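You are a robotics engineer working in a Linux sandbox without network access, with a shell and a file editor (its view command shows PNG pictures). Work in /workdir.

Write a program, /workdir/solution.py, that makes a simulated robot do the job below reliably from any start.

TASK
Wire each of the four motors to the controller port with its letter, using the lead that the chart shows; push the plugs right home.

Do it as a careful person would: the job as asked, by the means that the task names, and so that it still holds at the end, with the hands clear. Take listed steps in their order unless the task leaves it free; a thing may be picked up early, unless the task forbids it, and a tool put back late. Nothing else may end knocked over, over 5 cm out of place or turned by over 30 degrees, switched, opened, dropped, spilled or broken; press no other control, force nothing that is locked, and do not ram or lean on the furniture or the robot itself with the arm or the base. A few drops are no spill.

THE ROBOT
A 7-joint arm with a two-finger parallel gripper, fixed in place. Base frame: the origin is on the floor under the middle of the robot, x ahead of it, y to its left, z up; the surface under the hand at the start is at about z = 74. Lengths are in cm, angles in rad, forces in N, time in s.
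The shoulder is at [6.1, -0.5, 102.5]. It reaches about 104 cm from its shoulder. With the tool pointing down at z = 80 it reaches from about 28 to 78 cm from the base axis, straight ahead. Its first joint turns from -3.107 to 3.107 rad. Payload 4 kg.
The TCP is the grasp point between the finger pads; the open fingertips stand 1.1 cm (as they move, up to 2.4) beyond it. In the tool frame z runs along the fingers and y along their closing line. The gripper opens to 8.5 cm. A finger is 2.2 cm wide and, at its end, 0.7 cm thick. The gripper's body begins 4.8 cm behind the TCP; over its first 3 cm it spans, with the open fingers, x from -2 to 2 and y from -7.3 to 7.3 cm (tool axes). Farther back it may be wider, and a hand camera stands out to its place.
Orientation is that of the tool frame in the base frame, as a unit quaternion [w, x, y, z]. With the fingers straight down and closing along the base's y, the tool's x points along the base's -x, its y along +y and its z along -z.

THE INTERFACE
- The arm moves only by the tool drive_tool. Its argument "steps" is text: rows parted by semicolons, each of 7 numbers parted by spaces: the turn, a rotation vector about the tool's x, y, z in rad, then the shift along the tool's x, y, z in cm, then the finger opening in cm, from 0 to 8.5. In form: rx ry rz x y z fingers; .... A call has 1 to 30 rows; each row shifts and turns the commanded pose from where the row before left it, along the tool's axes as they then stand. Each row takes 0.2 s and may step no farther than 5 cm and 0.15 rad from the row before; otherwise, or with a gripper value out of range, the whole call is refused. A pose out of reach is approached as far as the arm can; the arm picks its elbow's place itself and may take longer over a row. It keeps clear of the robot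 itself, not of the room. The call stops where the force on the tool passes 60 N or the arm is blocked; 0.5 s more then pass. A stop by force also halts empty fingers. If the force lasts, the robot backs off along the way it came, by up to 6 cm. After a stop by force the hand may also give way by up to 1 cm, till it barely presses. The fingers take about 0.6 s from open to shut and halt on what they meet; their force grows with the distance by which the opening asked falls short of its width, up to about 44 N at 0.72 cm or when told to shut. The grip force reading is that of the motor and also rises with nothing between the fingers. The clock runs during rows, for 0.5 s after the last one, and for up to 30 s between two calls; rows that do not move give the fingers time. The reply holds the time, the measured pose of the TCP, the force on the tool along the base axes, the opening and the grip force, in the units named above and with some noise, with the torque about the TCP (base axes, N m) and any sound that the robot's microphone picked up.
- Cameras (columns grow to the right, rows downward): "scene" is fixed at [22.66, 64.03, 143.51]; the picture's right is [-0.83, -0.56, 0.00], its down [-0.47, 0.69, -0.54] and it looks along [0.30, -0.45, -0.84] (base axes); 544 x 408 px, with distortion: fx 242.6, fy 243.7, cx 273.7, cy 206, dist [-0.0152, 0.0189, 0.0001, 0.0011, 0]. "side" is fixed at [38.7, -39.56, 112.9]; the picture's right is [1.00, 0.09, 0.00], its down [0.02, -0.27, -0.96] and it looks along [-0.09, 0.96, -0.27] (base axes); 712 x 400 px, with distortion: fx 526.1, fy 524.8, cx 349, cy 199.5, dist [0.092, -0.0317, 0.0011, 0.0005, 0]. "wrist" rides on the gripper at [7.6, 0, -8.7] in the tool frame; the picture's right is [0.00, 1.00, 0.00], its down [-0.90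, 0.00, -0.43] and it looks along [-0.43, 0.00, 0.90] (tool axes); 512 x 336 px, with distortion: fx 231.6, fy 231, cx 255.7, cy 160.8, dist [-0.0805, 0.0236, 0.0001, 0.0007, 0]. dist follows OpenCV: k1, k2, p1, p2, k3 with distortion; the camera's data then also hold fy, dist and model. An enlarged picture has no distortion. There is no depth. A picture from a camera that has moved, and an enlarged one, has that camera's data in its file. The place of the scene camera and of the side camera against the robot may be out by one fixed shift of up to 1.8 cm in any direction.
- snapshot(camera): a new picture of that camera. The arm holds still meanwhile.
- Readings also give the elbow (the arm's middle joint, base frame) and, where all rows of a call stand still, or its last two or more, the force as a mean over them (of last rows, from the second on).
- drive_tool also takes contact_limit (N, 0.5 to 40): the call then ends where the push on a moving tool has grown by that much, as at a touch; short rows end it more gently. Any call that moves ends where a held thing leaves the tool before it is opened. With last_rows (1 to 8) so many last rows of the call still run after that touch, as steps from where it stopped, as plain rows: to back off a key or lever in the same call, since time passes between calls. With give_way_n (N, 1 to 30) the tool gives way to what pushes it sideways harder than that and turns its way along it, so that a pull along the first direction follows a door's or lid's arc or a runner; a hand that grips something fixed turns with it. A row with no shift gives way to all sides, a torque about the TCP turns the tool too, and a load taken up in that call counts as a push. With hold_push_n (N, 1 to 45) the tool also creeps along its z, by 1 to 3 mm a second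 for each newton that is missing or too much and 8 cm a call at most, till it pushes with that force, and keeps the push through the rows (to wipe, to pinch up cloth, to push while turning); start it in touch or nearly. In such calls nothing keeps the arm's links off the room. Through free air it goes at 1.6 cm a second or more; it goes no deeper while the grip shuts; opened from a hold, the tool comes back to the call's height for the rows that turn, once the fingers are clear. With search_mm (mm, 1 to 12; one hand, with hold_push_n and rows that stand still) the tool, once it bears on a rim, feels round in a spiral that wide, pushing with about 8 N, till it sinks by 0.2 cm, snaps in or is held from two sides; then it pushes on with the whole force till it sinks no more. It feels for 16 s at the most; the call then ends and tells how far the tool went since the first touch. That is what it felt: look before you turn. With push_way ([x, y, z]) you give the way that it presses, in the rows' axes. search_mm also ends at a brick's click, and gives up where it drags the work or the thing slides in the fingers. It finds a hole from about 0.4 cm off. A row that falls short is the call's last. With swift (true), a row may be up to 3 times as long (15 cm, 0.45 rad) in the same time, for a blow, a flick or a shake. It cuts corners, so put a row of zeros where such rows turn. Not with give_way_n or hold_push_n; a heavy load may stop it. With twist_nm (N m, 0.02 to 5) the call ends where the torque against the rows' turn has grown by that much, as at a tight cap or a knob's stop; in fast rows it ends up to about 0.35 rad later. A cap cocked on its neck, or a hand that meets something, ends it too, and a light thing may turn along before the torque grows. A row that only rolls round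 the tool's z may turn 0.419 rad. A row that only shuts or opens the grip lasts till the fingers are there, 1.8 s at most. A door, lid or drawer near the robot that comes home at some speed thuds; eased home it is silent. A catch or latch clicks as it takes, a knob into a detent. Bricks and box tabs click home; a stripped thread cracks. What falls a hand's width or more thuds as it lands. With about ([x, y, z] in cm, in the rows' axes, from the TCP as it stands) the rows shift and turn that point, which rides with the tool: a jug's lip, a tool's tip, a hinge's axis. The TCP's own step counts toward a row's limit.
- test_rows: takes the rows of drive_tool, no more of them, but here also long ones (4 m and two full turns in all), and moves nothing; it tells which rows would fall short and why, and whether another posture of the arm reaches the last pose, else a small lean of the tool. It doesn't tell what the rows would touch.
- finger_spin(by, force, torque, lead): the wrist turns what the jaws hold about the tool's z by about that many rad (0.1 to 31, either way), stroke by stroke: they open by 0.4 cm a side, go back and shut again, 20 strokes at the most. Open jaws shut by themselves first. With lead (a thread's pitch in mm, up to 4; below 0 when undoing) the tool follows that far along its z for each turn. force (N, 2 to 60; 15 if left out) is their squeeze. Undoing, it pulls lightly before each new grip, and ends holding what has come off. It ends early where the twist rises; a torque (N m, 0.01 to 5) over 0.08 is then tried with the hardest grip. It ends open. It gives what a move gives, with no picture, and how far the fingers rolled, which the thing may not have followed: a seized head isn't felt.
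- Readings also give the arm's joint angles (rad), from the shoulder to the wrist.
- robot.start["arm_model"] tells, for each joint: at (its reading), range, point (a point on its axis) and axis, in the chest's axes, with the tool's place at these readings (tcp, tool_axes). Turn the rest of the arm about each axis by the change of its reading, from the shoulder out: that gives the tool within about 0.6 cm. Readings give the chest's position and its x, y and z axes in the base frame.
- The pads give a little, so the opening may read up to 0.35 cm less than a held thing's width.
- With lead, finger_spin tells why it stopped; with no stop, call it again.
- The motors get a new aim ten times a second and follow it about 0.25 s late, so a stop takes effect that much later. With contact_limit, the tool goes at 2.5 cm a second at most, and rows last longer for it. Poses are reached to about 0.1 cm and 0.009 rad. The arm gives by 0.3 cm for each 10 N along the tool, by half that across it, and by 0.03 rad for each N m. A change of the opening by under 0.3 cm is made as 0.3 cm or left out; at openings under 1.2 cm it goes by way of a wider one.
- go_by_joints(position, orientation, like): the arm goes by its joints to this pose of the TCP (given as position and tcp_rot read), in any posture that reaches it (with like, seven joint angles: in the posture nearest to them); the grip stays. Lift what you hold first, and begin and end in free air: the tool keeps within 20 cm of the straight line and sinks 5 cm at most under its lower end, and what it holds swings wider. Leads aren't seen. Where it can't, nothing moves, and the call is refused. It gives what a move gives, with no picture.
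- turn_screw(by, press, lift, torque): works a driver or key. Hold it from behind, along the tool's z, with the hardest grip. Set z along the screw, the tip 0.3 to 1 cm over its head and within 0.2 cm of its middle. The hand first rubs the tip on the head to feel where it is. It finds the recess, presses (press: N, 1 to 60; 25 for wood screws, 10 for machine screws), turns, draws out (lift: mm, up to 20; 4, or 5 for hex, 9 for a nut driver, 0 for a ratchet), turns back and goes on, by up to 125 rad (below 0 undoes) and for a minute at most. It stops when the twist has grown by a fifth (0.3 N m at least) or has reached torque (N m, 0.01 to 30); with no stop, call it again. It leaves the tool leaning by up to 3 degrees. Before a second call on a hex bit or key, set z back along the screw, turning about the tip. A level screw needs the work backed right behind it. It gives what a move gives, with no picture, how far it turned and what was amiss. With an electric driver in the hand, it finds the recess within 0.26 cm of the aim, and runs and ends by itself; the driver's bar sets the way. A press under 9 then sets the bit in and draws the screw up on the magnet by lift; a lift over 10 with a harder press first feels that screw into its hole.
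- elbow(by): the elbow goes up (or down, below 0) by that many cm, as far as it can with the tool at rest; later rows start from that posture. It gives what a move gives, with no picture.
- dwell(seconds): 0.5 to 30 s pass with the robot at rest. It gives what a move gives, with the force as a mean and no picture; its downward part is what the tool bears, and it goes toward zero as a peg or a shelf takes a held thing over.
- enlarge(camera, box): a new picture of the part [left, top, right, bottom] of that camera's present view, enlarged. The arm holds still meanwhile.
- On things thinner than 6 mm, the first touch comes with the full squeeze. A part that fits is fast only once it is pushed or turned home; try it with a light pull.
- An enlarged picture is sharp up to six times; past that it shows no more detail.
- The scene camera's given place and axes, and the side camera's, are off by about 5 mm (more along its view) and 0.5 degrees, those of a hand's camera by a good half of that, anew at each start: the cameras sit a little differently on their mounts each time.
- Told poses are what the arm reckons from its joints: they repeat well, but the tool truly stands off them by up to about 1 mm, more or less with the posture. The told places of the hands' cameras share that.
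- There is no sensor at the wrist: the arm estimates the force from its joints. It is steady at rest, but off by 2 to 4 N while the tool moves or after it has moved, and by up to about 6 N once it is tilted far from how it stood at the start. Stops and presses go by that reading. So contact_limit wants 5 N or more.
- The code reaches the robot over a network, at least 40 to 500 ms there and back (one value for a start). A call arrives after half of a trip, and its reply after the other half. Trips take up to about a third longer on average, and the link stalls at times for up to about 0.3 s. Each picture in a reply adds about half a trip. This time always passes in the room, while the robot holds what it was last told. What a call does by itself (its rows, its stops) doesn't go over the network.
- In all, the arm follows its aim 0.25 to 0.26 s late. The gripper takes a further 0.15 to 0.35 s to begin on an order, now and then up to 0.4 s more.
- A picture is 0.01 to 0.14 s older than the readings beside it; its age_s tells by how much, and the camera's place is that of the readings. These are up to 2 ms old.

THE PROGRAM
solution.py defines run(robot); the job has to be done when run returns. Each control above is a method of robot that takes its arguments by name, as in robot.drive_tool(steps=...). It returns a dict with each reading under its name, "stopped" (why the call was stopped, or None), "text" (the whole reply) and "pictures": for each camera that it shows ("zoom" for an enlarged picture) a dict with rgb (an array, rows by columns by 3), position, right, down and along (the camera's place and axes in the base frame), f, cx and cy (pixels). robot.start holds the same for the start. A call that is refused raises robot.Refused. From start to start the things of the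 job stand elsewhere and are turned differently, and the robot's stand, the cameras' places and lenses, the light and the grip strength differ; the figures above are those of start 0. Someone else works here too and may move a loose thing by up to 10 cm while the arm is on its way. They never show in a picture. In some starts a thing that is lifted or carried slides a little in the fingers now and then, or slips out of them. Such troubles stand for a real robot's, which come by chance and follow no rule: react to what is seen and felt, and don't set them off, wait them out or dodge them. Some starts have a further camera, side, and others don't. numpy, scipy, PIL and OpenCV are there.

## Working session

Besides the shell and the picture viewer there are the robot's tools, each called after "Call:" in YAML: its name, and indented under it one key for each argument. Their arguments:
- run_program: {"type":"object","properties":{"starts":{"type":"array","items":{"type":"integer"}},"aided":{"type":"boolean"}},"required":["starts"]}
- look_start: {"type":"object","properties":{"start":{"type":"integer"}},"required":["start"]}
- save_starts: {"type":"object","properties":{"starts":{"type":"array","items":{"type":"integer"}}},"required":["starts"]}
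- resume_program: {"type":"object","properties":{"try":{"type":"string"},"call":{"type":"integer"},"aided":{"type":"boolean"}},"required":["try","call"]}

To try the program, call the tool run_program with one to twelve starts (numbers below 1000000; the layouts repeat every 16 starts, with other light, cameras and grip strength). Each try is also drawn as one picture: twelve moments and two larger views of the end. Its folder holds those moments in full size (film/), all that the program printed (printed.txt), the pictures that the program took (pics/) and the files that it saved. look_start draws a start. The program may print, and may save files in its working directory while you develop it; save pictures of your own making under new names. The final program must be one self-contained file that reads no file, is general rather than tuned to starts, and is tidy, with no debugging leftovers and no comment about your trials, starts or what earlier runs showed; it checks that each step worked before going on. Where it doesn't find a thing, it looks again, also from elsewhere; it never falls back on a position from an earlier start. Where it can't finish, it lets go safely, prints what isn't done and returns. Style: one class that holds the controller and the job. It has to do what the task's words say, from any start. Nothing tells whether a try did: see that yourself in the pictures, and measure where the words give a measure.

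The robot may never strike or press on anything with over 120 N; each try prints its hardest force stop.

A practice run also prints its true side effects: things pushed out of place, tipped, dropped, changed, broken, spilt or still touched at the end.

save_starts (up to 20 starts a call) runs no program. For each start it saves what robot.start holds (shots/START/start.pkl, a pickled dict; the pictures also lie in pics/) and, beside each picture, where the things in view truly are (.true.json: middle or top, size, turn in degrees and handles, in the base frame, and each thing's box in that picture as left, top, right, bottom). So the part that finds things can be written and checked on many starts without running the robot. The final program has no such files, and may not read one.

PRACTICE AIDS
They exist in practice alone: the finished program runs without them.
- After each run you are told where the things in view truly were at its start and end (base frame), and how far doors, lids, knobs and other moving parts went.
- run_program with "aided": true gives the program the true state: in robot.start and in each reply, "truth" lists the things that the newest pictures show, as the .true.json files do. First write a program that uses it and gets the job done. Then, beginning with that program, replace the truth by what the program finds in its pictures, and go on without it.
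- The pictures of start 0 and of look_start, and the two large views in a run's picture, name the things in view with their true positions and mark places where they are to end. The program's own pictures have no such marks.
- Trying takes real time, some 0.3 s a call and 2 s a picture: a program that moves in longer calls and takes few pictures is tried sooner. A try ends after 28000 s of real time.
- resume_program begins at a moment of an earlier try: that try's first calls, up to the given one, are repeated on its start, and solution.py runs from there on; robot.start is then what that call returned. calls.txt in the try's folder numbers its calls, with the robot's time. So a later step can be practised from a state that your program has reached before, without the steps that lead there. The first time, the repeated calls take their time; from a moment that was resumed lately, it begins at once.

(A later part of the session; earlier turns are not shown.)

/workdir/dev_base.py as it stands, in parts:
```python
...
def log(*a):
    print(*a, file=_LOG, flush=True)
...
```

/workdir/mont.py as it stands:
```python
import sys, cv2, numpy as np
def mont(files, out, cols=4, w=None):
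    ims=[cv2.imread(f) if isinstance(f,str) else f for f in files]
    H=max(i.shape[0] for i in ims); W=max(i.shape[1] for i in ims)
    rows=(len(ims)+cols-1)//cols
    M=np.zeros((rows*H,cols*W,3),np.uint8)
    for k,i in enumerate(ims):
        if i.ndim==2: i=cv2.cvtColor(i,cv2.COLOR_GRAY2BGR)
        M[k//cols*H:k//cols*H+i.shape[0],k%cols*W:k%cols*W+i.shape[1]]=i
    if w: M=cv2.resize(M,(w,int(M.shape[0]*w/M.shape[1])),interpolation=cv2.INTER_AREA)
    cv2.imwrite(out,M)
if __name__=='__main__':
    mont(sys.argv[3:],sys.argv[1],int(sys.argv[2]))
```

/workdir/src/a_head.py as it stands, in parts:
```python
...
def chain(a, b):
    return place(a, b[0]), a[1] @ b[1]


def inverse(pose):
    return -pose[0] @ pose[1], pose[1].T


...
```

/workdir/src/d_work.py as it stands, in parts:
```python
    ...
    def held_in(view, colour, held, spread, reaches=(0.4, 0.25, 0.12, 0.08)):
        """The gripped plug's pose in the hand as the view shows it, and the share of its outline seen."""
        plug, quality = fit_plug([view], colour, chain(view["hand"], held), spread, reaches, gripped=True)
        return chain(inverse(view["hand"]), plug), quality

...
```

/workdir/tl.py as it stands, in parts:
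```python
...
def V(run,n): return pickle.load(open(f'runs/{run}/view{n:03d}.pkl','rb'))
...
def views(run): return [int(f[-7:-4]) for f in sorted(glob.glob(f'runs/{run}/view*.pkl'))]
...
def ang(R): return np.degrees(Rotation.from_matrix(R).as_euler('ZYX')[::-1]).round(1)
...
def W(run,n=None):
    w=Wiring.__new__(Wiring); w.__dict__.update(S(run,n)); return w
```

```bash
cd /workdir && cat dev_base.py dev_t2.py build.sh tl.py t_h.py vw.py; ls runs | tail -20; df -h . | tail -1
```

```text
# ======================= development wrapper (not in the final file) =======================
import pickle, time, traceback
np.set_printoptions(precision=2, suppress=True, linewidth=200)
_LOG = open('log.txt', 'w')
def log(*a):
    print(*a, file=_LOG, flush=True)
class Spy:
    def __init__(s, r): s.r = r; s.start = r.start; s.Refused = r.Refused; s.n = 0; s.truth = r.start.get('truth'); s.pic = 0
    def __getattr__(s, name):
        def call(**kw):
            s.n += 1
            try: out = getattr(s.r, name)(**kw)
            except s.r.Refused as e:
                log('   #%d REFUSED' % s.n, name, e); raise
            if out.get('truth'): s.truth = out['truth']
            if 'heard:' in out['text'] and not s.pic: s.pic = 1; log('KEYS', [k for k in out if k != 'truth'], repr(out.get('heard')))
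            if name == 'test_rows':
                if 'short' in out['text']: log('   #%d test' % s.n, out['text'][:170])
            elif name != 'enlarge':
                extra = [l for l in out['text'].split('\n') if not l.startswith(('clock', 'position', 'tcp_rot', 'force', 'mean force', 'torque', 'width', 'gripper_force', 'joint', 'elbow', 'chest', 'truth', 'stops so far'))]
                if extra or out['stopped'] or VERBOSE: log('   #%d' % s.n, name[:5], out.get('clock'), out.get('position'), out.get('force'), out.get('width'), np.array(out.get('joint angles', [])), str(extra).replace('the force on the tool changed by as much as was asked', 'contact').split('; the comm')[0][:200])
            return out
        return call
VERBOSE = False
def resumed(robot, state):
    spy = Spy(robot); spy.start = dict(spy.dwell(seconds=0.5)); spy.start['pictures'] = {c: spy.snapshot(camera=c)['pictures'][c] for c in ('scene', 'wrist')}
    Dev.story = ['']; w = Dev(spy); w.__dict__.update(pickle.load(open('/workdir/runs/' + state, 'rb'))); w.story = ['']
    return w
ROUNDS = 24
def ang(R): return np.degrees(Rotation.from_matrix(R).as_euler('ZYX')[::-1]).round(1)
class Dev(Wiring):
    def rp(self, pose):
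        p = chain(inverse(self.rail), pose); return '%s rpy %s' % (place(p, BODY_MIDDLE), ang(p[1]))
    def enlarge(self, camera, box=None):
        v = super().enlarge(camera, box); v['n'] = self.robot.n
        pickle.dump({k: v[k] for k in ('rgb', 'pose', 'f', 'centre', 'hand', 'n') if k in v}, open('view%03d.pkl' % v['n'], 'wb')); return v
    def dump(self):
        pickle.dump({k: v for k, v in self.__dict__.items() if k not in ('robot', 'overview', 'reading', 'lens')}, open('state%03d.pkl' % self.robot.n, 'wb'))
    def read_chart(self):
        super().read_chart(); log('rail', self.rail[0], ang(self.rail[1]), self.pairs); self.dump()
    def survey(self):
        out = super().survey(); log('  #%d seen' % self.robot.n, ' '.join(c[0] + str([np.array([*local(self.rail, place(p, BODY_MIDDLE))[:2], ang(self.rail[1].T @ p[1])[2]]).round().astype(int).tolist() for p in ps]).replace(' ', '') for c, ps in out.items())); return out
    def moves(self, loose):
        out = list(super().moves(loose)); log('  costs', ' '.join('%s%s:%.1f' % (m[1][0], m[3], m[0]) for m in sorted(out, key=lambda m: m[0]))); return out
    def convey(self, colour, plug, index, ways):
        log('CONVEY #%d t=%s' % (self.robot.n, self.reading['clock']), colour, index, plug and self.rp(plug)); self.dump(); self.story.append(colour[0] + ('>' if index is None else str(index)))
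        ok = super().convey(colour, plug, index, ways); log('  ->', 'OK' if ok else 'FAILED'); self.story[-1] += '' if ok else '!'; return ok
    def take_posture(self, p):
        super().take_posture(p); log('  posture', p, np.array(self.reading['joint angles'])); self.story[-1] += 'P'
    def plan(self, plug, ways):
        out = super().plan(plug, ways); k = out and [w is out[1] for w in ways].index(True); log('  lean', out and out[0], 'way', k); self.story[-1] += '(noplan)' if not out else ('^' if len(out[1]) > 3 else '') + ("'" * k); return out
    def measure_plug(self, colour, plug, lean):
        out = super().measure_plug(colour, plug, lean); c = out and np.array(crowding(out[1], colour, out[0]))
        log('  #%d measured' % self.robot.n, out and self.rp(out[0]), c); self.story[-1] += '(unseen)' if not out else '(top)' if c[0] >= 0.05 else '~' if c[1] > 0.02 else ''; return out
    def carry(self, held, way):
        out = super().carry(held, way); self.story[-1] += '' if out else '(stopped)'; return out
    def let_go(self):
        super().let_go(); self.story[-1] += '' if self.hand[0][2] > BENCH_Z + 13 else '(HOOKED)'
    def take(self, *a):
        out = super().take(*a); self.story[-1] += '' if out else '(notake)'; return out
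    def held_in(self, view, colour, held, *a):
        out = super().held_in(view, colour, held, *a); log('  #%d held' % self.robot.n, out[0][0], ang(out[0][1] @ np.diag([-1, 1, -1])), 'q %.2f w %.2f' % (out[1], self.reading['width']), self.reading['gripper_force']); return out
    def locate_socket(self, view, index):
        old = self.sockets[index]; super().locate_socket(view, index); log('  socket', old is not self.sockets[index], local(old, self.sockets[index][0])); self.cur = index
    def still_held(self, view, colour, held):
        self.held = super().still_held(view, colour, held); return self.held
    def push(self, force):
        self.dump(); a = chain(inverse(self.sockets[self.cur]), chain(self.hand, self.held)); n = self.robot.n; ok = super().push(force)
        log('  #%d push' % n, force, 'from', a[0], ang(a[1]), 'to', local(self.sockets[self.cur], chain(self.hand, self.held)[0]), 'SNAP' if ok else 'stall'); self.story[-1] += '+' if ok else '-'; return ok
    def put_down(self, *a):
        log('  #%d PUTDOWN w' % self.robot.n, self.reading['width']); self.story[-1] += 'v' if self.is_holding() else '(lost)'; super().put_down(*a)
    def tug(self, colour, plug):
        log('  #%d TUG' % self.robot.n, colour, plug and self.rp(plug)); self.story[-1] += '(tug)'; self.dump(); super().tug(colour, plug); log('  #%d tug ends at' % self.robot.n, local(self.rail, self.hand[0]))
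    def grip_cable(self, colour, grips):
        out = super().grip_cable(colour, grips); log('  #%d cable' % self.robot.n, len(grips), out, local(self.rail, self.hand[0]), self.reading['width']); self.story[-1] += '' if out else '(nocable)'; return out
    def inspect(self):
        log('INSPECT #%d' % self.robot.n); self.story.append('I'); out = super().inspect(); self.story[-1] += '' if out else '!'; return out
_fg = front_gap
def front_gap(*a):
    g = _fg(*a); log('  gap', g and round(g, 2)); return g
def run(robot):
    Dev.story = ['']
    w = Dev(Spy(robot))
    try: w.work(); w.enlarge('wrist')
    except Exception: log(traceback.format_exc()); print('CRASH')
    print(' '.join(w.story)); log('STORY', ' '.join(w.story))
#!/bin/sh
# ./build.sh [dev file]  -> solution.py
cd /workdir
if [ -n "$1" ]; then cat src/a_head.py src/b_plug.py src/c_job.py $(ls src/d_*.py 2>/dev/null) dev_base.py $1 > solution.py
else cat src/a_head.py src/b_plug.py src/c_job.py src/d_*.py src/z_run.py > solution.py; fi
python3 -c "import ast;ast.parse(open('solution.py').read())" && wc -l solution.py
import pickle,sys,time,glob
exec(open('src/a_head.py').read()); exec(open('src/b_plug.py').read())
from mont import mont
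np.set_printoptions(precision=2, suppress=True, linewidth=200)
def V(run,n): return pickle.load(open(f'runs/{run}/view{n:03d}.pkl','rb'))
def S(run,n=None):
    fs=sorted(glob.glob(f'runs/{run}/state*.pkl')); fs=[f for f in fs if n is None or int(f[-7:-4])<=n] or fs[:1]
    return pickle.load(open(fs[-1],'rb'))
def bgr(v): return v['rgb'][...,::-1].copy()
def views(run): return [int(f[-7:-4]) for f in sorted(glob.glob(f'runs/{run}/view*.pkl'))]
def draw(v,pl,col,im=None):
    im=bgr(v) if im is None else im
    if pl is None:
        cs,_=cv2.findContours(mask_of(v,col),cv2.RETR_LIST,cv2.CHAIN_APPROX_NONE); cv2.drawContours(im,cs,-1,(0,0,0),1)
    else:
        for _,pts,_ in plug_outline(v,pl,col):
            for u in project(v,place(pl,pts)): cv2.circle(im,np.int32(u.round()),1,(255,0,255),-1)
    return im
def ang(R): return np.degrees(Rotation.from_matrix(R).as_euler('ZYX')[::-1]).round(1)
def rough(v,col):
    c=on_plane(v,np.array(v['rgb'].shape[1::-1])/2,np.array([0,0,74.6]),EZ); span=np.arange(-5,5,.05)
    return min(spot_plugs([v],col,(np.array([*c[:2],74.]),np.eye(3)),span,span),key=lambda p:np.linalg.norm(p[0]-c))
exec(open('src/c_job.py').read()+open('src/d_work.py').read())
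def W(run,n=None):
    w=Wiring.__new__(Wiring); w.__dict__.update(S(run,n)); return w
exec(open('tl.py').read())
import re
run=sys.argv[1]; ims=[]
L=open(f'runs/{run}/log.txt').read().split('\n')
for n in map(int,sys.argv[3:]):
    col=None
    for l in L:
        if l.startswith('CONVEY'): col=l.split()[3]
        if l.startswith(f'  #{n} held'): break
    m=re.findall(r'\[(.*?)\]',l); p,a=[np.array(x.split(),float) for x in m[:2]]
    held=p,Rotation.from_euler('ZYX',np.radians(a[::-1])).as_matrix()@np.diag([-1,1,-1])
    v=V(run,n); im=draw(v,chain(v['hand'],held),col); im=cv2.resize(im,(512,336)); cv2.putText(im,str(n),(4,16),0,.55,(255,255,255),2); ims.append(im)
mont(ims,'v/a.png',int(sys.argv[2]))
# python3 vw.py run cols n n n ...
exec(open('tl.py').read())
run=sys.argv[1]; ims=[]
for n in sys.argv[3:]:
    if ':' in n: run,n=n.split(':')
    im=bgr(V(run,int(n))); im=cv2.resize(im,(512,336)); cv2.putText(im,n,(4,16),0,.55,(255,255,255),2); ims.append(im)
mont(ims,'v/a.png',int(sys.argv[2]))
009_start10
009_start6
010_start3
010_start6
011_start3
011_start6
012_start6
013_start6
014_start3
015_start3
015_start6
016_start3
017_start6
018_start6
019_start6
020_start6
021_start0
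021_start12
021_start3
021_start7
/dev/vda        252G  2.2G   79G   3% /
```

```bash
cd /workdir && ls runs/021_start0 | head -30; cut -c1-200 runs/021_start0/log.txt | grep -v "^ *drive\|^ *test" | head -220
```

```text
calls.txt
film
film.png
log.txt
pics
printed.txt
solution.py
state031.pkl
state034.pkl
state056.pkl
state072.pkl
state080.pkl
state106.pkl
state123.pkl
state131.pkl
state157.pkl
state160.pkl
state177.pkl
state194.pkl
state202.pkl
state219.pkl
state227.pkl
state242.pkl
state247.pkl
state254.pkl
state262.pkl
state288.pkl
state316.pkl
state342.pkl
state370.pkl
  posture 0 [ 0.53  0.63 -1.07  1.13 -2.44 -1.46 -0.66]
rail [46.02 54.35 73.99] [ 0.  0. 45.] {'red': [1, 2], 'green': [0, 3], 'blue': [4, 7], 'yellow': [5, 6]}
  #34 seen r[[-14,15,15],[-12,6,22]] g[[-14,-3,8],[-13,-13,8]] b[[-10,21,22],[-6,11,22]] y[[-3,-20,-30],[-9,-29,-30]]
  costs bNone:0.0 r1:5.0 r2:5.8 y6:6.6 y5:10.3 g0:10.4 g3:13.7 b4:14.0 b4:23.0
CONVEY #34 t=47.0 blue None [-10.4  20.6   0.6] rpy [ 0.   0.  22.5]
  lean 0.25 way 0
  #39 measured [-10.44  20.79   0.72] rpy [-0.1  0.3 23. ] [0. 0.]
  #43 held [-1.58  0.01  2.56] [ 0.1 14.9 -0. ] q 0.80 w 1.59 44.6
  #46 PUTDOWN w 1.59
  -> OK
  #56 seen r[[-14,23,30],[-12,6,15]] g[[-14,-3,8],[-13,-13,8]] b[[-13,44,30],[-11,16,-52]] y[[-3,-20,-30],[-9,-29,-30]]
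  costs r2:2.1 r1:2.9 g0:4.4 y6:6.6 g3:8.3 y5:10.3 b4:14.0 b4:23.0
CONVEY #56 t=92.0 red 2 [-11.8   5.8   0.6] rpy [ 0.  0. 15.]
  lean 0.25 way 0
  #61 measured [-11.67   5.98   0.67] rpy [-0.1 -0.1 14.2] [0. 0.]
  #65 held [-1.52  0.    2.56] [ 0.3 14.5  0.1] q 0.79 w 1.59 43.6
  #70 held [-1.52  0.    2.56] [ 0.4 14.4  0.2] q 0.81 w 1.59 43.2
  #70 held [-1.58  0.    2.63] [ 0.4 14.   0.2] q 0.83 w 1.59 43.2
  socket True [-0. -0. -0.]
KEYS ['stopped', 'text', 'clock', 'position', 'tcp_rot', 'force', 'torque', 'width', 'gripper_force', 'joint angles', 'elbow', "joints allow a turn about the tool's z of", 'chest position', 'chest axe
   #73 drive 123.9 [39.85, 57.7, 80.13] [-2.5, -3.5, 1.6] 1.59 [ 0.71  1.09 -0.82  1.22 -2.16 -0.99 -0.86] ['heard: snap', "stopped in row 25: contact
  #72 push 27 from [-1.24 -0.   -0.01] [ 0.1 -0.3 -0.1] to [0.07 0.14 0.  ] SNAP
  gap -0.06
  -> OK
  #80 seen r[[-15,23,45]] g[[-14,-3,8],[-13,-14,8]] b[[-13,44,30],[-11,16,-52]] y[[-3,-20,-30],[-9,-29,-30]]
  costs r1:0.2 g0:3.4 y6:6.6 g3:7.4 y5:10.3 b4:14.0 b4:23.0
CONVEY #80 t=131.7 red 1 [-14.6  22.6   0.6] rpy [ 0.  0. 45.]
  lean 0.25 way 0
  #85 measured [-14.49  22.93   0.63] rpy [ 0.2 -0.2 48.1] [0. 0.]
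  #89 held [-1.7   0.01  2.71] [-0.2 14.1 -0.2] q 0.92 w 1.59 43.8
  #94 held [-1.7   0.01  2.72] [-0.1 14.4 -0.1] q 0.66 w 1.59 43.6
  #94 held [-2.04  0.01  2.56] [ -0.1 -30.2  -0.4] q 0.77 w 1.59 43.6
  #94 PUTDOWN w 1.59
   #97 drive 163.6 [27.84, 62.62, 83.61] [-2.2, 0.3, 0.3] 1.59 [ 1.18  1.42 -0.85  0.04 -2.4  -1.9  -0.46] ['out of reach, approached as far as the arm can: row 5 (row 5: joint 4 at its end (1 is at t
   #101 drive 173.1 [27.82, 62.41, 85.93] [-1.3, -0.5, -0.3] 2.57 [ 1.19  1.39 -0.87  0.02 -2.37 -1.94 -0.46] ['out of reach, approached as far as the arm can: row 6 (row 6: joint 4 at its end (1 is a
   #102 drive 174.0 [27.91, 62.48, 85.88] [-1.5, -0.9, 0.5] 2.57 [ 1.19  1.39 -0.87  0.02 -2.37 -1.93 -0.46] ['out of reach, approached as far as the arm can: row 1 (row 1: joint 4 at its end (1 is at
  -> FAILED
  #106 seen r[[-7,19,8]] g[[-14,-3,8],[-13,-13,8]] b[[-13,44,30],[-11,16,-52]] y[[-3,-20,-30],[-9,-29,-30]]
  costs r1:2.5 g0:3.4 y6:6.6 g3:7.1 y5:10.3 b4:14.0 b4:23.3
CONVEY #106 t=179.0 red 1 [-7.2 18.6  0.6] rpy [0.  0.  7.5]
  lean 0.25 way 0
  #111 measured [-7.   18.68  0.72] rpy [0.1 6.9 9.3] [0. 0.]
  #115 held [-1.52 -0.    2.72] [ 0.1 20.5  0.3] q 0.81 w 1.59 43.8
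  #120 held [-1.52  0.    2.73] [ 0.1 20.6  0.2] q 0.62 w 1.59 44.3
  #120 held [-1.37 -0.01  2.28] [ 0.1 -4.   0.5] q 0.56 w 1.59 44.3
  socket True [0.   0.02 0.01]
   #124 drive 211.9 [32.73, 64.58, 80.03] [-2.5, -4.7, 1.0] 1.59 [ 0.91  1.09 -0.76  1.2  -2.05 -0.94 -1.09] ['heard: snap', "stopped in row 25: contact
  #123 push 27 from [-1.23  0.07  0.07] [-0.  -0.   0.1] to [ 0.19  0.13 -0.01] SNAP
  gap -0.04
  -> OK
  #131 seen g[[-15,-3,8],[-13,-14,8]] b[[-13,44,30],[-11,16,-52]] y[[-3,-20,-30],[-9,-29,-30]]
  costs g0:2.4 g3:6.5 y6:6.6 y5:10.3 b4:14.0 b4:28.2
CONVEY #131 t=219.8 green 0 [-14.6  -2.8   0.6] rpy [0.  0.  7.5]
  lean 0.25 way 0
  #136 measured [-14.44  -2.59   0.74] rpy [-0.3  0.   9.6] [0. 0.]
  #140 held [-1.49 -0.01  2.6 ] [ 0.1 14.5 -0.1] q 0.66 w 1.59 44.0
  #145 held [-1.49 -0.    2.62] [ 0.2 15.1  0. ] q 0.57 w 1.59 43.8
  #145 held [-1.88 -0.01  2.54] [  0.2 -29.5  -0.3] q 0.68 w 1.59 43.8
  #145 PUTDOWN w 1.59
   #148 drive 257.6 [24.14, 66.84, 83.55] [0.5, 0.4, 0.4] 1.59 [ 1.27  1.42 -0.89  0.03 -2.32 -1.81 -0.52] ['out of reach, approached as far as the arm can: row 4 (row 4: joint 4 at its end (1 is at t
   #152 drive 266.8 [24.06, 66.6, 85.93] [-0.4, -0.4, -0.3] 2.57 [ 1.28  1.39 -0.95  0.02 -2.27 -1.84 -0.53] ['out of reach, approached as far as the arm can: row 6 (row 6: joint 4 at its end (1 is at
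   #153 drive 267.7 [24.15, 66.65, 85.96] [-1.3, -0.6, 1.1] 2.57 [ 1.28  1.39 -0.95  0.02 -2.27 -1.84 -0.53] ['out of reach, approached as far as the arm can: row 1 (row 1: joint 4 at its end (1 is at
  -> FAILED
  #157 seen g[[-7,24,8],[-13,1,-60]] b[[-13,44,30],[-11,16,-52]] y[[-3,-20,-30],[-9,-29,-30]]
  costs y5:2.3 y6:3.6 g0:4.5 g3:4.7 b4:14.0 b4:27.6
CONVEY #157 t=271.7 yellow 5 [ -3.4 -19.6   0.6] rpy [  0.   0. -30.]
  lean 0.25 way 0
  #160 measured [ -3.25 -19.59   0.61] rpy [ -0.4  -0.5 -30.7] [0. 0.]
  #160 TUG yellow [ -3.25 -19.59   0.61] rpy [ -0.4  -0.5 -30.7]
  #167 cable 105 True [ -6.71 -17.65   2.52] 0.27
  #174 tug ends at [-12.82 -14.29  14.05]
  -> FAILED
  #177 seen g[[-7,24,8],[-13,1,-60]] b[[-13,44,30],[-11,16,-52]] y[[-9,-16,-22],[-9,-29,-30]]
  costs g0:4.5 g3:4.7 y5:4.7 y6:5.9 b4:14.0 b4:28.2
CONVEY #177 t=303.2 green 0 [-6.6 24.   0.6] rpy [0.  0.  7.5]
  lean 0.25 way 0
  #182 measured [-6.62 24.25  0.6 ] rpy [-0.2 -0.1 10.5] [0. 0.]
  #186 held [-1.64 -0.    2.66] [-0.1 13.8  0.2] q 0.73 w 1.59 43.3
  #191 held [-1.63 -0.    2.67] [-0.1 14.3  0.1] q 0.66 w 1.59 44.6
  #191 held [-1.96 -0.02  2.46] [ -0.1 -32.9   0.1] q 0.64 w 1.59 44.6
  socket True [0.01 0.03 0.02]
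   #195 drive 333.2 [27.14, 70.31, 80.18] [-1.7, -5.0, 2.9] 1.59 [ 1.07  1.25 -0.91  0.81 -2.07 -1.22 -0.95] ['heard: snap', "stopped in row 23: contact
  #194 push 27 from [-1.15  0.09 -0.04] [ 0.3 -0.1  0.5] to [ 0.14  0.12 -0.03] SNAP
  gap None
  -> OK
  #202 seen g[[-13,1,-68]] b[[-13,44,30],[-11,16,-52]] y[[-9,-16,-22],[-9,-29,-30]]
  costs g3:0.1 y5:4.7 y6:5.9 b4:14.0 b4:28.3
CONVEY #202 t=341.4 green 3 [-13.2   0.8   0.6] rpy [  0.    0.  -67.5]
  lean 0.25 way 0
  #207 measured [-13.3    0.97   0.7 ] rpy [ -0.3  -0.3 -67.1] [0. 0.]
  #211 held [-1.57 -0.    2.53] [-0.2 14.3  0. ] q 0.86 w 1.59 43.6
  #216 held [-1.57 -0.    2.53] [-0.2 14.3  0.2] q 0.73 w 1.59 43.9
  #216 held [-1.69 -0.    2.67] [-0.2 13.4  0.2] q 0.75 w 1.59 43.9
  socket True [-0.01  0.01 -0.01]
   #220 drive 374.8 [42.94, 54.55, 80.13] [-4.1, -4.9, 2.3] 1.59 [ 0.58  1.11 -0.93  1.26 -2.06 -1.02 -0.86] ['heard: snap', "stopped in row 24: contact
  #219 push 27 from [-1.28 -0.02 -0.04] [ 0.  -0.1 -0.4] to [0.07 0.1  0.05] SNAP
  gap None
  -> OK
  #227 seen b[[-13,44,30],[-11,16,-52]] y[[-9,-16,-22],[-9,-29,-30]]
  costs y5:4.7 y6:5.9 b4:14.0 b4:28.3
CONVEY #227 t=383.2 yellow 5 [ -8.8 -16.    0.6] rpy [  0.    0.  -22.5]
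  lean 0.25 way 0
  #232 measured [ -8.64 -16.1    0.46] rpy [ -0.6  -1.  -22.9] [0. 0.]
  #236 held [-1.47  0.06  2.74] [-0.3 13.5 -1.4] q 0.84 w 1.59 43.6
  #241 held [-1.46  0.06  2.74] [-0.3 13.6 -1.4] q 0.80 w 1.59 44.0
  #241 held [-1.42  0.06  2.69] [-0.3 13.9 -1.4] q 0.81 w 1.59 44.0
  socket True [-0.   -0.04 -0.  ]
   #243 drive 412.8 [48.81, 47.78, 80.24] [-3.2, -2.9, 1.2] 1.59 [ 0.41  1.09 -0.95  1.32 -2.08 -1.   -0.76] ["stopped in row 17: contact
  #242 push 27 from [-1.24  0.01 -0.04] [ 0.   0.2 -0.2] to [-0.66  0.01 -0.11] stall
  gap 0.89
  #246 held [-1.46  0.06  2.73] [-0.3 13.6 -1.4] q 0.80 w 1.59 43.7
  #246 held [-1.42  0.06  2.68] [-0.3 13.9 -1.4] q 0.80 w 1.59 43.7
  socket True [0.   0.01 0.01]
   #248 drive 420.9 [48.84, 47.8, 80.14] [-2.9, -3.0, 0.8] 1.59 [ 0.42  1.1  -0.94  1.3  -2.09 -1.02 -0.74] ["stopped in row 17: contact
  #247 push 27 from [-1.22 -0.03 -0.13] [-0.1 -0.4  0. ] to [-0.67 -0.   -0.25] stall
  gap 1.0
  #251 held [-1.46  0.06  2.73] [-0.4 13.6 -1.4] q 0.79 w 1.59 43.5
  #251 held [-1.42  0.06  2.68] [-0.4 13.9 -1.4] q 0.80 w 1.59 43.5
  socket True [0.   0.04 0.  ]
   #255 drive 432.6 [49.33, 48.53, 80.28] [-4.2, -6.6, 1.4] 1.59 [ 0.43  1.11 -0.94  1.27 -2.1  -1.03 -0.71] ['heard: snap', "stopped in row 26: contact
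  #254 push 30 from [-1.29  0.02  0.14] [ 0.1  0.3 -0.1] to [ 0.2   0.15 -0.09] SNAP
  gap -0.06
  -> OK
  #262 seen b[[-13,44,30],[-11,16,-45]] y[[-9,-29,-45]]
  costs y6:0.3 b4:14.0 b4:26.9
CONVEY #262 t=440.1 yellow 6 [ -8.6 -28.8   0.6] rpy [  0.   0. -45.]
  lean 0.25 way 0
  #267 measured [ -8.68 -28.7    0.69] rpy [ -0.2   0.  -48. ] [0. 0.]
  #271 held [-1.53  0.    2.61] [ 0.1 14.6  0.1] q 0.84 w 1.59 44.6
  #276 held [-1.53 -0.    2.62] [ 0.1 15.   0.2] q 0.67 w 1.59 43.9
  #276 held [-1.92  0.01  2.54] [  0.1 -29.2  -0.3] q 0.80 w 1.59 43.9
  #276 PUTDOWN w 1.59
   #279 drive 471.4 [52.67, 37.79, 83.62] [-0.3, -0.5, 1.2] 1.59 [ 0.67  1.42 -0.86  0.12 -2.28 -2.07  0.03] ['out of reach, approached as far as the arm can: row 6 (row 6: joint 6 at its end (1 is at
   #283 drive 481.5 [52.68, 37.67, 85.32] [-2.0, -1.1, -0.2] 2.57 [ 0.69  1.37 -0.05  0.12 -3.06 -2.07  0.09] ['out of reach, approached as far as the arm can: row 6 (row 6: joint 5, 6 at its end (1 i
   #284 drive 482.4 [52.68, 37.82, 85.25] [-2.0, -1.7, 0.7] 2.57 [ 0.69  1.35 -0.05  0.17 -3.06 -2.04  0.08] ['out of reach, approached as far as the arm can: row 1 (row 1: joint 5, 6 at its end (1 is
   #285 drive 483.9 [52.51, 37.66, 87.25] [0.7, -1.1, -0.1] 2.57 [ 0.69  1.32 -0.06  0.16 -3.05 -2.07  0.09] ['out of reach, approached as far as the arm can: row 2 (row 2: joint 5, 6 at its end (1 is
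  -> FAILED
  #288 seen b[[-13,44,30],[-11,16,-45]] y[[-8,-17,-8]]
  costs y6:2.5 b4:14.0 b4:26.7
CONVEY #288 t=486.9 yellow 6 [ -7.6 -16.6   0.6] rpy [ 0.   0.  -7.5]
  lean 0.25 way 0
  #293 measured [ -7.54 -16.63   0.66] rpy [ -2.4  -0.2 -10.9] [0. 0.]
  #297 held [-1.57 -0.    2.64] [ 0.4 14.1  0.3] q 0.80 w 1.59 43.8
  #302 held [-1.57 -0.01  2.65] [ 0.4 14.4  0.4] q 0.68 w 1.59 44.2
  #302 held [-1.98 -0.    2.63] [  0.4 -27.   -0.2] q 0.78 w 1.59 44.2
  #302 PUTDOWN w 1.59
   #309 drive 523.9 [52.28, 37.49, 85.94] [0.1, -0.6, 2.7] 2.57 [ 0.69  1.33 -0.07  0.18 -3.04 -2.05  0.09] ['out of reach, approached as far as the arm can: row 6 (row 6: joint 5, 6 at its end (1 is 
   #310 drive 524.9 [52.38, 37.68, 85.85] [-0.6, -1.3, 1.0] 2.57 [ 0.69  1.35 -0.07  0.14 -3.04 -2.07  0.09] ['out of reach, approached as far as the arm can: row 1 (row 1: joint 5, 6 at its end (1 is
   #311 drive 526.2 [52.35, 37.52, 87.02] [-0.5, -0.4, 0.6] 2.57 [ 0.69  1.32 -0.08  0.18 -3.03 -2.05  0.09] ['out of reach, approached as far as the arm can: row 2 (row 2: joint 5, 6 at its end (1 is
  -> FAILED
  #316 seen b[[-13,44,30],[-11,16,-45]] y[[-8,-16,-8]]
  costs y6:5.0 b4:14.0 b4:26.8
CONVEY #316 t=531.1 yellow 6 [ -8.  -16.4   0.6] rpy [ 0.   0.  -7.5]
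  lean 0.25 way 0
  #321 measured [ -7.81 -16.58   0.62] rpy [ -0.3  -0.1 -11.4] [0. 0.]
  #325 held [-1.53  0.01  2.64] [ 0.3 13.8  0.5] q 0.78 w 1.59 43.5
  #330 held [-1.53  0.    2.65] [ 0.3 14.1  0.5] q 0.67 w 1.59 44.0
  #330 held [-1.83  0.01  2.48] [  0.4 -29.1  -0.2] q 0.79 w 1.59 44.0
  #330 PUTDOWN w 1.59
   #333 drive 557.8 [52.79, 37.65, 83.54] [0.6, -0.7, 1.8] 1.59 [ 0.67  1.4  -0.45  0.13 -2.68 -2.05  0.06] ['out of reach, approached as far as the arm can: row 6 (row 6: joint 6 at its end (1 is at 
   #337 drive 568.1 [52.56, 37.49, 86.57] [-0.1, -0.9, -0.4] 2.57 [ 0.69  1.32 -0.06  0.19 -3.05 -2.04  0.1 ] ['out of reach, approached as far as the arm can: row 7 (row 7: joint 5, 6 at its end (1 i
   #338 drive 569.2 [52.59, 37.58, 86.48] [-0.7, -1.6, 0.9] 2.57 [ 0.69  1.33 -0.06  0.16 -3.05 -2.06  0.1 ] ['out of reach, approached as far as the arm can: row 1 (row 1: joint 5, 6 at its end (1 is
  -> FAILED
  #342 seen b[[-13,44,30],[-11,16,-52]] y[[-8,-17,-8]]
  costs y6:7.5 b4:14.0 b4:28.4
CONVEY #342 t=572.6 yellow 6 [ -7.8 -16.8   0.6] rpy [ 0.   0.  -7.5]
  lean 0.25 way 0
  #347 measured [ -7.65 -16.83   0.54] rpy [ -0.6  -0.5 -12.2] [0. 0.]
  #351 held [-1.57  0.01  2.65] [ 0.2 13.9  0.4] q 0.79 w 1.59 44.1
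  #356 held [-1.57  0.    2.66] [ 0.2 14.1  0.4] q 0.67 w 1.59 43.7
  #356 held [-1.97 -0.    2.63] [  0.2 -26.6  -0.1] q 0.78 w 1.59 43.7
  #356 PUTDOWN w 1.59
   #363 drive 608.6 [52.51, 37.41, 85.22] [-1.3, -0.6, 0.2] 2.57 [ 0.69  1.35 -0.06  0.17 -3.05 -2.05  0.09] ['out of reach, approached as far as the arm can: row 6 (row 6: joint 5, 6 at its end (1 is
   #364 drive 609.5 [52.57, 37.57, 85.28] [-1.4, -0.5, 1.5] 2.57 [ 0.69  1.37 -0.06  0.13 -3.05 -2.07  0.09] ['out of reach, approached as far as the arm can: row 1 (row 1: joint 5, 6 at its end (1 is
   #365 drive 610.9 [52.44, 37.35, 87.19] [-1.2, -1.0, 1.2] 2.57 [ 0.69  1.31 -0.07  0.18 -3.04 -2.06  0.09] ['out of reach, approached as far as the arm can: row 2 (row 2: joint 5, 6 at its end (1 is
  -> FAILED
  #370 seen b[[-13,44,30],[-11,16,-52]] y[[-8,-17,-15]]
  costs y6:10.0 b4:14.0 b4:27.3
CONVEY #370 t=615.7 yellow 6 [ -8.  -17.    0.6] rpy [  0.   0. -15.]
  lean 0.25 way 0
  #375 measured [ -8.21 -17.13   0.92] rpy [  0.2   0.4 -14.2] [0. 0.]
  #379 held [-1.53  0.01  2.36] [ 0.1 14.4  0.2] q 0.81 w 1.59 43.9
  #384 held [-1.53  0.01  2.36] [ 0.1 14.7  0.1] q 0.67 w 1.59 44.1
  #384 held [-1.43  0.    2.06] [ 0.1 -2.6  0.1] q 0.65 w 1.59 44.1
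  socket True [-0.04  0.01 -0.06]
   #388 drive 645.1 [55.48, 40.39, 79.75] [-0.8, -3.0, -0.2] 1.59 [ 0.41  0.94 -0.51  1.37 -2.54 -0.73 -0.3 ] ["stopped in row 16: contact
  #387 push 27 from [-1.28  0.04  0.08] [-0.3 -0.1 -0. ] to [-1.06 -0.07 -0.16] stall
  gap None
  #391 held [-1.54  0.01  2.37] [ 0.1 15.   0.1] q 0.67 w 1.59 43.9
  #391 held [-1.41  0.    2.  ] [ 0.1 -4.7  0.1] q 0.63 w 1.59 43.9
  socket True [0.03 0.02 0.06]
   #395 drive 654.1 [55.44, 40.39, 79.68] [-0.9, -4.5, 1.4] 1.59 [ 0.39  0.94 -0.52  1.38 -2.54 -0.72 -0.31] ["stopped in row 14: contact
  #394 push 27 from [-1.28 -0.02 -0.09] [-0.1  0.1  0.1] to [-1.1  -0.05 -0.27] stall
  gap None
  #398 held [-1.54  0.01  2.38] [ 0.1 15.5  0. ] q 0.68 w 1.59 43.5
  #398 held [-1.47  0.    2.09] [ 0.1 -2.8  0.1] q 0.66 w 1.59 43.5
  socket True [0.01 0.01 0.02]
   #402 drive 665.5 [55.99, 41.12, 80.13] [-3.7, -3.1, 4.2] 1.59 [ 0.4   0.95 -0.54  1.34 -2.53 -0.75 -0.31] ['heard: snap', "stopped in row 24: contact
  #401 push 30 from [-1.33 -0.05  0.03] [-0.1 -0.1  0. ] to [-0.2   0.07  0.15] SNAP
  gap -0.01
  -> OK
  #409 seen b[[-13,44,30],[-11,16,-45]]
  costs b4:0.0 b4:12.7
CONVEY #409 t=674.8 blue 4 [-12.8  43.6   0.6] rpy [ 0.  0. 30.]
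   #410 test would fall short: row 8 (row 8: joint 4 at its end (1 is at the shoulder); short by 4.5 cm and 0.052 rad; another posture of the arm reaches the last pose)
   #411 test would fall short: row 6, 7, 8, 9 (row 6: joint 4 at its end (1 is at the shoulder); short by 0.4 cm and 0.209 rad; another posture of the arm reaches the last pose)
  lean 0.36 way 0
  #416 measured [-12.61  43.89   0.35] rpy [ 0.1 -0.9 30.4] [0. 0.]
  #421 held [-1.59  0.04  3.08] [-0.3 17.2 -1.1] q 0.75 w 1.59 43.7
  #424 TUG blue [-12.61  43.89   0.35] rpy [ 0.1 -0.9 30.4]
  #431 cable 103 True [-16.09  41.53   2.46] 0.24
  #438 tug ends at [-20.3   35.95  13.92]
  -> FAILED
  #441 seen b[[-17,38,30],[-11,17,-22]]
  costs b4:2.5 b4:17.3
CONVEY #441 t=727.4 blue 4 [-17.   37.8   0.6] rpy [ 0.  0. 30.]
  lean 0.25 way 0
  #446 measured [-16.55  38.28   0.15] rpy [-6.9 -1.9 27.9] [0. 0.]
  #450 held [-1.56  0.01  2.92] [-0.   9.7 -0.1] q 0.73 w 1.59 43.5
  #461 held [-1.55  0.01  2.91] [-0.   9.  -0.1] q 0.69 w 1.59 43.8
```

```bash
cd /workdir && for s in 12 7 3; do echo == $s; grep -h "push\|measured\|STORY" runs/021_start$s/log.txt | cut -c1-150; done; cat dev_e1.py | head -40
```

```text
== 12
  #39 measured [-10.64  18.79   0.53] rpy [ 0.3 -0.9 38.2] [0. 0.]
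  #61 measured [-11.7    1.74   0.67] rpy [ -0.1  -0.3 -39.7] [0. 0.]
  #73 push 27 from [-1.22 -0.05  0.04] [ 0.2  0.2 -0.4] to [-0.06 -0.09 -0.06] SNAP
  #86 measured [-17.94  -6.14   0.63] rpy [  0.   -0.4 -75.8] [0. 0.]
  #97 push 27 from [-1.28  0.03  0.  ] [0.2 0.1 0.3] to [ 0.01 -0.09 -0.06] SNAP
  #110 measured [-11.82  -3.3    0.54] rpy [ 0.1 -0.8 -1.2] [0. 0.]
  #122 push 27 from [-1.3   0.01 -0.1 ] [-0.1  0.2  0.4] to [ 0.04 -0.07 -0.14] SNAP
  #135 measured [-13.13   0.05   0.51] rpy [ -0.1  -0.8 -70. ] [0. 0.]
  #147 push 27 from [-1.19  0.06  0.05] [-0.3 -0.2  0.1] to [ 0.1  -0.08 -0.13] SNAP
  #160 measured [ -7.93 -20.59   0.53] rpy [ 0.9 -0.7 30.4] [0. 0.]
  #172 push 27 from [-1.33  0.07 -0.04] [0.1 0.1 0. ] to [-0.8   0.13 -0.12] stall
  #179 push 27 from [-1.18  0.07 -0.14] [-0.4 -0.   0. ] to [ 0.09 -0.12 -0.11] SNAP
  #209 measured [ -8.74 -24.07   0.58] rpy [  0.   -0.2 -39.5] [0. 0.]
  #220 push 27 from [-1.22  0.   -0.  ] [-0.1  0.3 -0. ] to [ 0.03 -0.11 -0.08] SNAP
  #233 measured None None
  #243 measured [-12.78  43.96   0.53] rpy [-0.2 -0.7 18.4] [0. 0.]
  #261 push 27 from [-1.25 -0.07  0.1 ] [-0.   0.1 -0.1] to [ 0.03 -0.07 -0.05] SNAP
  #274 measured [-16.59 -26.48   0.66] rpy [  1.1  -0.2 -80.6] [0. 0.]
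  #286 push 27 from [-1.21 -0.02 -0.  ] [ 0.1 -0.2 -0.1] to [-0.01 -0.09 -0.08] SNAP
STORY P b>v r1+ r2+ g0+ g3+ y5-+ y6(noplan)(tug)! y6+ b4^(unseen)! b4^+ b7+ I
== 7
  #39 measured [ -6.73 -25.46   0.64] rpy [-0.2  0.1 -1.9] [0. 0.]
  #51 push 27 from [-1.29  0.02 -0.01] [ 0.3  0.3 -0.4] to [-0.05  0.08 -0.04] SNAP
  #64 measured [ -7.9  -30.57   0.58] rpy [ -0.3  -0.2 -55.3] [0. 0.]
  #74 push 27 from [-1.29  0.01  0.01] [-0.2  0.1 -0.1] to [ 0.01  0.07 -0.05] SNAP
  #87 measured [-14.71  10.31   0.56] rpy [ 0.1  1.2 16.9] [0. 0.]
  #100 push 27 from [-1.15 -0.05  0.04] [-0.2 -0.3 -0.1] to [ 0.07  0.15 -0.07] SNAP
  #113 measured [-11.32   0.64   0.59] rpy [ -0.4  -0.1 -58.9] [0.   0.15]
  #125 push 27 from [-1.3   0.02  0.03] [-0.4  0.2 -0.1] to [ 0.07  0.06 -0.06] SNAP
  #138 measured [-5.46 13.88  0.5 ] rpy [-0.2 -0.7  2.4] [0. 0.]
  #148 push 27 from [-1.26 -0.02  0.02] [-0.3  0.   0.1] to [ 0.07  0.13 -0.09] SNAP
  #184 measured [-10.26   7.13   0.61] rpy [ -0.9  -0.1 -32.4] [0.08 0.01]
  #206 measured [-16.42   8.11   0.61] rpy [ -2.4  -0.3 -39.8] [0. 0.]
  #218 push 27 from [-1.32 -0.05 -0.  ] [-0.   0.1 -0.2] to [ 0.04  0.13 -0.06] SNAP
  #231 measured [-8.48 34.51  0.61] rpy [-0.2 -0.1 11. ] [0. 0.]
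  #249 push 27 from [-1.26 -0.01 -0.06] [-0.2 -0.1  0.3] to [-0.03  0.06 -0.05] SNAP
  #262 measured [-15.58 -27.13   0.59] rpy [ -0.5  -0.2 -80.1] [0. 0.]
  #274 push 27 from [-1.24  0.05 -0.01] [ 0.1 -0.4 -0.1] to [ 0.02  0.08 -0.04] SNAP
STORY P y5+ y6+ g0+ g3~+ r1+ r2(noplan)(tug)! r2(top)(tug)! r2+ b4^+ b7+ I
== 3
  #39 measured [-14.53  18.92   0.66] rpy [ 0.8 -0.  12.4] [0.01 0.31]
  #61 measured [-2.59  9.67  0.68] rpy [-0.4 -0.1 -2.3] [0. 0.]
  #73 push 27 from [-1.21 -0.07 -0.08] [-0.1  0.1 -0.2] to [ 0.16 -0.02 -0.03] SNAP
  #86 measured [-4.35 20.74  0.66] rpy [ 0.2 -0.4  1.3] [0. 0.]
  #98 push 27 from [-1.23 -0.06 -0.04] [-0.1  0.1 -0.2] to [ 0.13 -0.07 -0.05] SNAP
  #111 measured [-4.13 -4.2   0.68] rpy [-0.2 -0.2 -2.5] [0. 0.]
  #121 push 27 from [-1.24 -0.    0.  ] [0.3 0.1 0.3] to [ 0.11 -0.02 -0.08] SNAP
  #134 measured [-8.93 -0.13  0.7 ] rpy [ -0.1  -0.2 -59.1] [0. 0.]
  #144 push 27 from [-1.26 -0.02  0.01] [-0.2  0.1  0.3] to [ 0.19 -0.05 -0.03] SNAP
  #157 measured [-10.78 -18.05   0.79] rpy [1.  0.8 4.9] [0. 0.]
  #167 push 27 from [-1.25  0.03  0.04] [ 0.1 -0.   0.4] to [ 0.07 -0.06  0.02] SNAP
  #180 measured [ -9.44 -28.1    0.73] rpy [  1.3   0.5 -49.4] [0. 0.]
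  #192 push 27 from [-1.27  0.07 -0.01] [ 0.5 -0.3  0.2] to [ 0.07 -0.06 -0.04] SNAP
  #205 measured [-13.13  43.91   0.72] rpy [-0.1  0.  29.5] [0. 0.]
  #239 measured [-16.96 -30.16   0.64] rpy [ -1.3   0.2 -71.3] [0. 0.]
  #267 measured [ -6.53 -24.34   0.73] rpy [ 0.   0.4 -8.3] [0. 0.]
  #279 push 27 from [-1.23 -0.04  0.01] [ 0.3 -0.1  0.2] to [ 0.09 -0.11 -0.03] SNAP
STORY P b>~v r2+ r1+ g0+ g3+ y5+ y6+ b4^(stopped)v! b7v! b7+ b4(noplan)(tug)! b4(noplan)(tug)! b4(noplan)(tug)! b4(noplan)(tug)! b4(noplan)(tug)! b4(n
exec(open('/workdir/dev_t2.py').read().split('def run(robot)')[0])
def truth_of(w, colour):
    t = w.robot.snapshot(camera='scene')['truth']
    t = t['things'] if isinstance(t, dict) else t
    return [(local(w.rail, o['centre']).round(1).tolist(), o.get('yaw'), o.get('tilt'), o.get('foot_top_z')) for o in t if o['name'] == colour + ' plug']
def grab(w, colour, pick):
    views = w.survey(-12, 15); w.overview = views
    plug = pick(w.loose_plugs(views, colour)); w.opening = AJAR
    plug, _ = w.measure_plug(colour, plug, 0.25)
    return w.take(colour, plug, 0.25)
def run(robot):
    w = resumed(robot, '015_start6/state161.pkl')
    def go(held, *poses, **k):
        return w.move(*[chain(chain(w.rail, (np.array(p[:3], float), turn(p[3] * EZ) @ turn((p[4] if len(p) > 4 else 0) * EY))), inverse(held)) for p in poses], **k)
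    def B(tag):
        t = truth_of(w, 'blue'); t.sort(key=lambda o: np.linalg.norm(place(w.rail, o[0]) - w.hand[0])); o = t[-1]
        print(tag, o[0], o[1], o[2], o[3][1] if len(t) > 1 else '?', end=' | ')
    try:
        held = grab(w, 'blue', lambda ps: ps[0])
        go(held, (-8, 32, 7, 0), (-12, 40, 8, 0), step=2, contact_limit=10); B('out')
        go(held, (-12, 40, 42, 0), step=2, contact_limit=10); B('up'); print()
        for yaw, x0, y0 in ((0, -9, -36), (0, -9, -40), (0.7, -11, -32), (1.3, -14, -31), (-0.5, -9, -40), (0, -14, -36), (0, -4, -38)):
            print(yaw, x0, y0, end=': ')
            go(held, (x0, y0, 42, yaw), step=4); w.robot.dwell(seconds=1); B('hang')
            go(held, (x0, y0, 34, yaw), (-9, -14, 20, yaw), step=2); B('mid')
            go(held, (-6, -2.2, 8.5, 0), (-4, -2.2, 4, 0), step=2); B('end'); print()
            go(held, (-7, -2.2, 10, 0), (-10, -25, 22, 0), (-9, -34, 42, 0), step=3)
    except Exception: print(traceback.format_exc())
```

```bash
cd /workdir && cat > t_y.py <<'E'
exec(open('tl.py').read())
import re
for run in sys.argv[1:]:
    L=open(f'runs/{run}/log.txt').read().split('\n'); vs=views(run)
    for l in L:
        if l.startswith('CONVEY'): col=l.split()[3]
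        if 'push' in l and 'SNAP' in l:
            n=int(l.split()[0][1:]); w=W(run,n); v=V(run,min(k for k in vs if k>n)); s=w.sockets[w.cur]
            h,q=w.held_in(v,col,w.held,(0.1,0.2,0.02,0.02,0.03,0.03),(0.25,0.12,0.08))
            p=chain(inverse(s),chain(v['hand'],h)); p0=chain(inverse(s),chain(v['hand'],w.held))
            print(run,n,col,w.cur,'held',w.held[0],'->',h[0],'q%.2f'%q,'told',p0[0],ang(p0[1]),'seen',p[0],ang(p[1]))
E
python3 t_y.py 021_start0 021_start12 021_start7
```

```text
021_start0 72 red 2 held [-1.52  0.    2.56] -> [-1.53  0.01  2.57] q0.64 told [0.05 0.04 0.  ] [-0.2  0.6 -0. ] seen [ 0.05  0.04 -0.  ] [0.2 0.8 0. ]
021_start0 123 red 1 held [-1.52  0.    2.73] -> [-1.5   0.    2.69] q0.64 told [ 0.15  0.03 -0.07] [-0.1  0.7  0.1] seen [ 0.12  0.03 -0.05] [ 0.3 -0.5 -0. ]
021_start0 194 green 0 held [-1.63 -0.    2.67] -> [-1.64  0.    2.66] q0.51 told [ 0.11  0.01 -0.09] [0.2 0.5 0.2] seen [ 0.12  0.01 -0.08] [-0.1  0.2  0.3]
021_start0 219 green 3 held [-1.57 -0.    2.53] -> [-1.58  0.01  2.54] q0.49 told [0.05 0.03 0.01] [ 0.2  0.5 -0.1] seen [0.06 0.04 0.01] [-0.1  0.8  0.2]
021_start0 254 yellow 5 held [-1.46  0.06  2.73] -> [-1.46  0.1   2.72] q0.64 told [ 0.16  0.07 -0.11] [-0.   1.3  0.6] seen [ 0.16  0.1  -0.09] [0.5 0.7 1.5]
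021_start0 401 yellow 6 held [-1.54  0.01  2.38] -> [-1.57 -0.    2.43] q0.70 told [-0.22 -0.02  0.14] [0.2 0.9 0.1] seen [-0.18 -0.04  0.11] [-0.6  2.6 -0.3]
021_start0 464 blue 4 held [-1.25  0.    2.55] -> [-1.25  0.06  2.56] q0.41 told [ 0.03 -0.   -0.02] [-0.3  0.4 -0.1] seen [ 0.04  0.05 -0.03] [-0.3  0.7  1.3]
021_start0 550 blue 7 held [-1.44  0.01  2.65] -> [-1.45  0.01  2.65] q0.56 told [ 0.09  0.   -0.05] [-0.2  0.4  0.1] seen [ 0.09  0.   -0.05] [-0.1  0.5  0.1]
021_start12 73 red 1 held [-1.58 -0.02  2.66] -> [-1.58 -0.04  2.67] q0.76 told [-0.03  0.03 -0.04] [-0.2  0.9 -0.2] seen [-0.03  0.01 -0.04] [-0.7  1.1 -0.8]
021_start12 97 red 2 held [-1.56 -0.02  2.6 ] -> [-1.58 -0.03  2.6 ] q0.75 told [ 0.05  0.04 -0.05] [-0.2  0.9  0.3] seen [ 0.06  0.04 -0.05] [-0.3  0.7  0.2]
021_start12 122 green 0 held [-1.38 -0.01  2.68] -> [-1.38 -0.03  2.63] q0.59 told [ 0.09  0.05 -0.08] [-0.5  1.1  0.5] seen [ 0.07  0.03 -0.04] [-1.  -0.4  0.1]
021_start12 147 green 3 held [-1.55 -0.02  2.67] -> [-1.54 -0.02  2.67] q0.54 told [ 0.15  0.03 -0.07] [-0.4  1.   0.1] seen [ 0.14  0.04 -0.08] [-0.5  1.1  0.2]
021_start12 179 yellow 5 held [-1.34 -0.02  2.59] -> [-1.35 -0.02  2.56] q0.63 told [ 0.13  0.01 -0.07] [-0.8  0.8  0. ] seen [ 0.13  0.01 -0.05] [ 0.4 -0.  -0.1]
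021_start12 220 yellow 6 held [-1.51 -0.02  2.62] -> [-1.52 -0.03  2.61] q0.70 told [ 0.09  0.04 -0.05] [-0.2  1.   0.1] seen [ 0.09  0.02 -0.04] [-1.1  0.6 -0.2]
021_start12 261 blue 4 held [-1.24 -0.02  2.92] -> [-1.22 -0.01  2.92] q0.56 told [0.09 0.03 0.01] [-0.3  0.7 -0. ] seen [0.07 0.03 0.  ] [-0.   1.1  0.1]
021_start12 286 blue 7 held [-1.49 -0.02  2.61] -> [-1.49 -0.03  2.63] q0.64 told [0.04 0.02 0.  ] [-0.1  0.6 -0.2] seen [ 0.06  0.01 -0.01] [-1.1  1.  -0.9]
021_start7 51 yellow 5 held [-1.43  0.18  2.56] -> [-1.43  0.18  2.54] q0.66 told [ 0.04 -0.01 -0.02] [ 0.3  1.1 -0.1] seen [ 0.03 -0.01 -0.01] [ 0.3  0.4 -0.1]
021_start7 74 yellow 6 held [-1.43  0.17  2.73] -> [-1.43  0.18  2.72] q0.63 told [ 0.08  0.   -0.05] [ 0.1  0.8 -0.1] seen [ 0.08  0.01 -0.04] [0.2 0.5 0.1]
021_start7 100 green 0 held [-1.42  0.2   2.74] -> [-1.41  0.18  2.74] q0.56 told [ 0.16  0.06 -0.07] [-0.3  0.4  0.4] seen [ 0.15  0.04 -0.07] [-0.8  0.5  0. ]
021_start7 125 green 3 held [-1.61  0.17  3.  ] -> [-1.61  0.18  3.  ] q0.54 told [ 0.15 -0.01 -0.06] [-0.4  0.8 -0.1] seen [ 0.15  0.   -0.06] [-0.4  0.8  0.3]
021_start7 148 red 1 held [-1.42  0.18  2.75] -> [-1.41  0.18  2.74] q0.64 told [ 0.16  0.02 -0.07] [-0.5  0.8  0.3] seen [ 0.15  0.02 -0.07] [-0.   0.6  0. ]
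021_start7 218 red 2 held [-1.54  0.18  2.64] -> [-1.54  0.18  2.63] q0.70 told [ 0.11  0.04 -0.07] [-0.2  0.6  0.3] seen [ 0.11  0.04 -0.06] [-0.2  0.2  0.4]
021_start7 249 blue 4 held [-1.45  0.17  2.54] -> [-1.45  0.14  2.53] q0.60 told [ 0.05 -0.01 -0.02] [0.  0.2 0.5] seen [ 0.05 -0.04 -0.02] [ 0.2 -0.1 -0.3]
021_start7 274 blue 7 held [-1.57  0.17  2.68] -> [-1.58  0.18  2.68] q0.59 told [ 0.1   0.02 -0.01] [ 0.3  0.5 -0.1] seen [ 0.1   0.02 -0.  ] [-0.2  0.4 -0. ]
```

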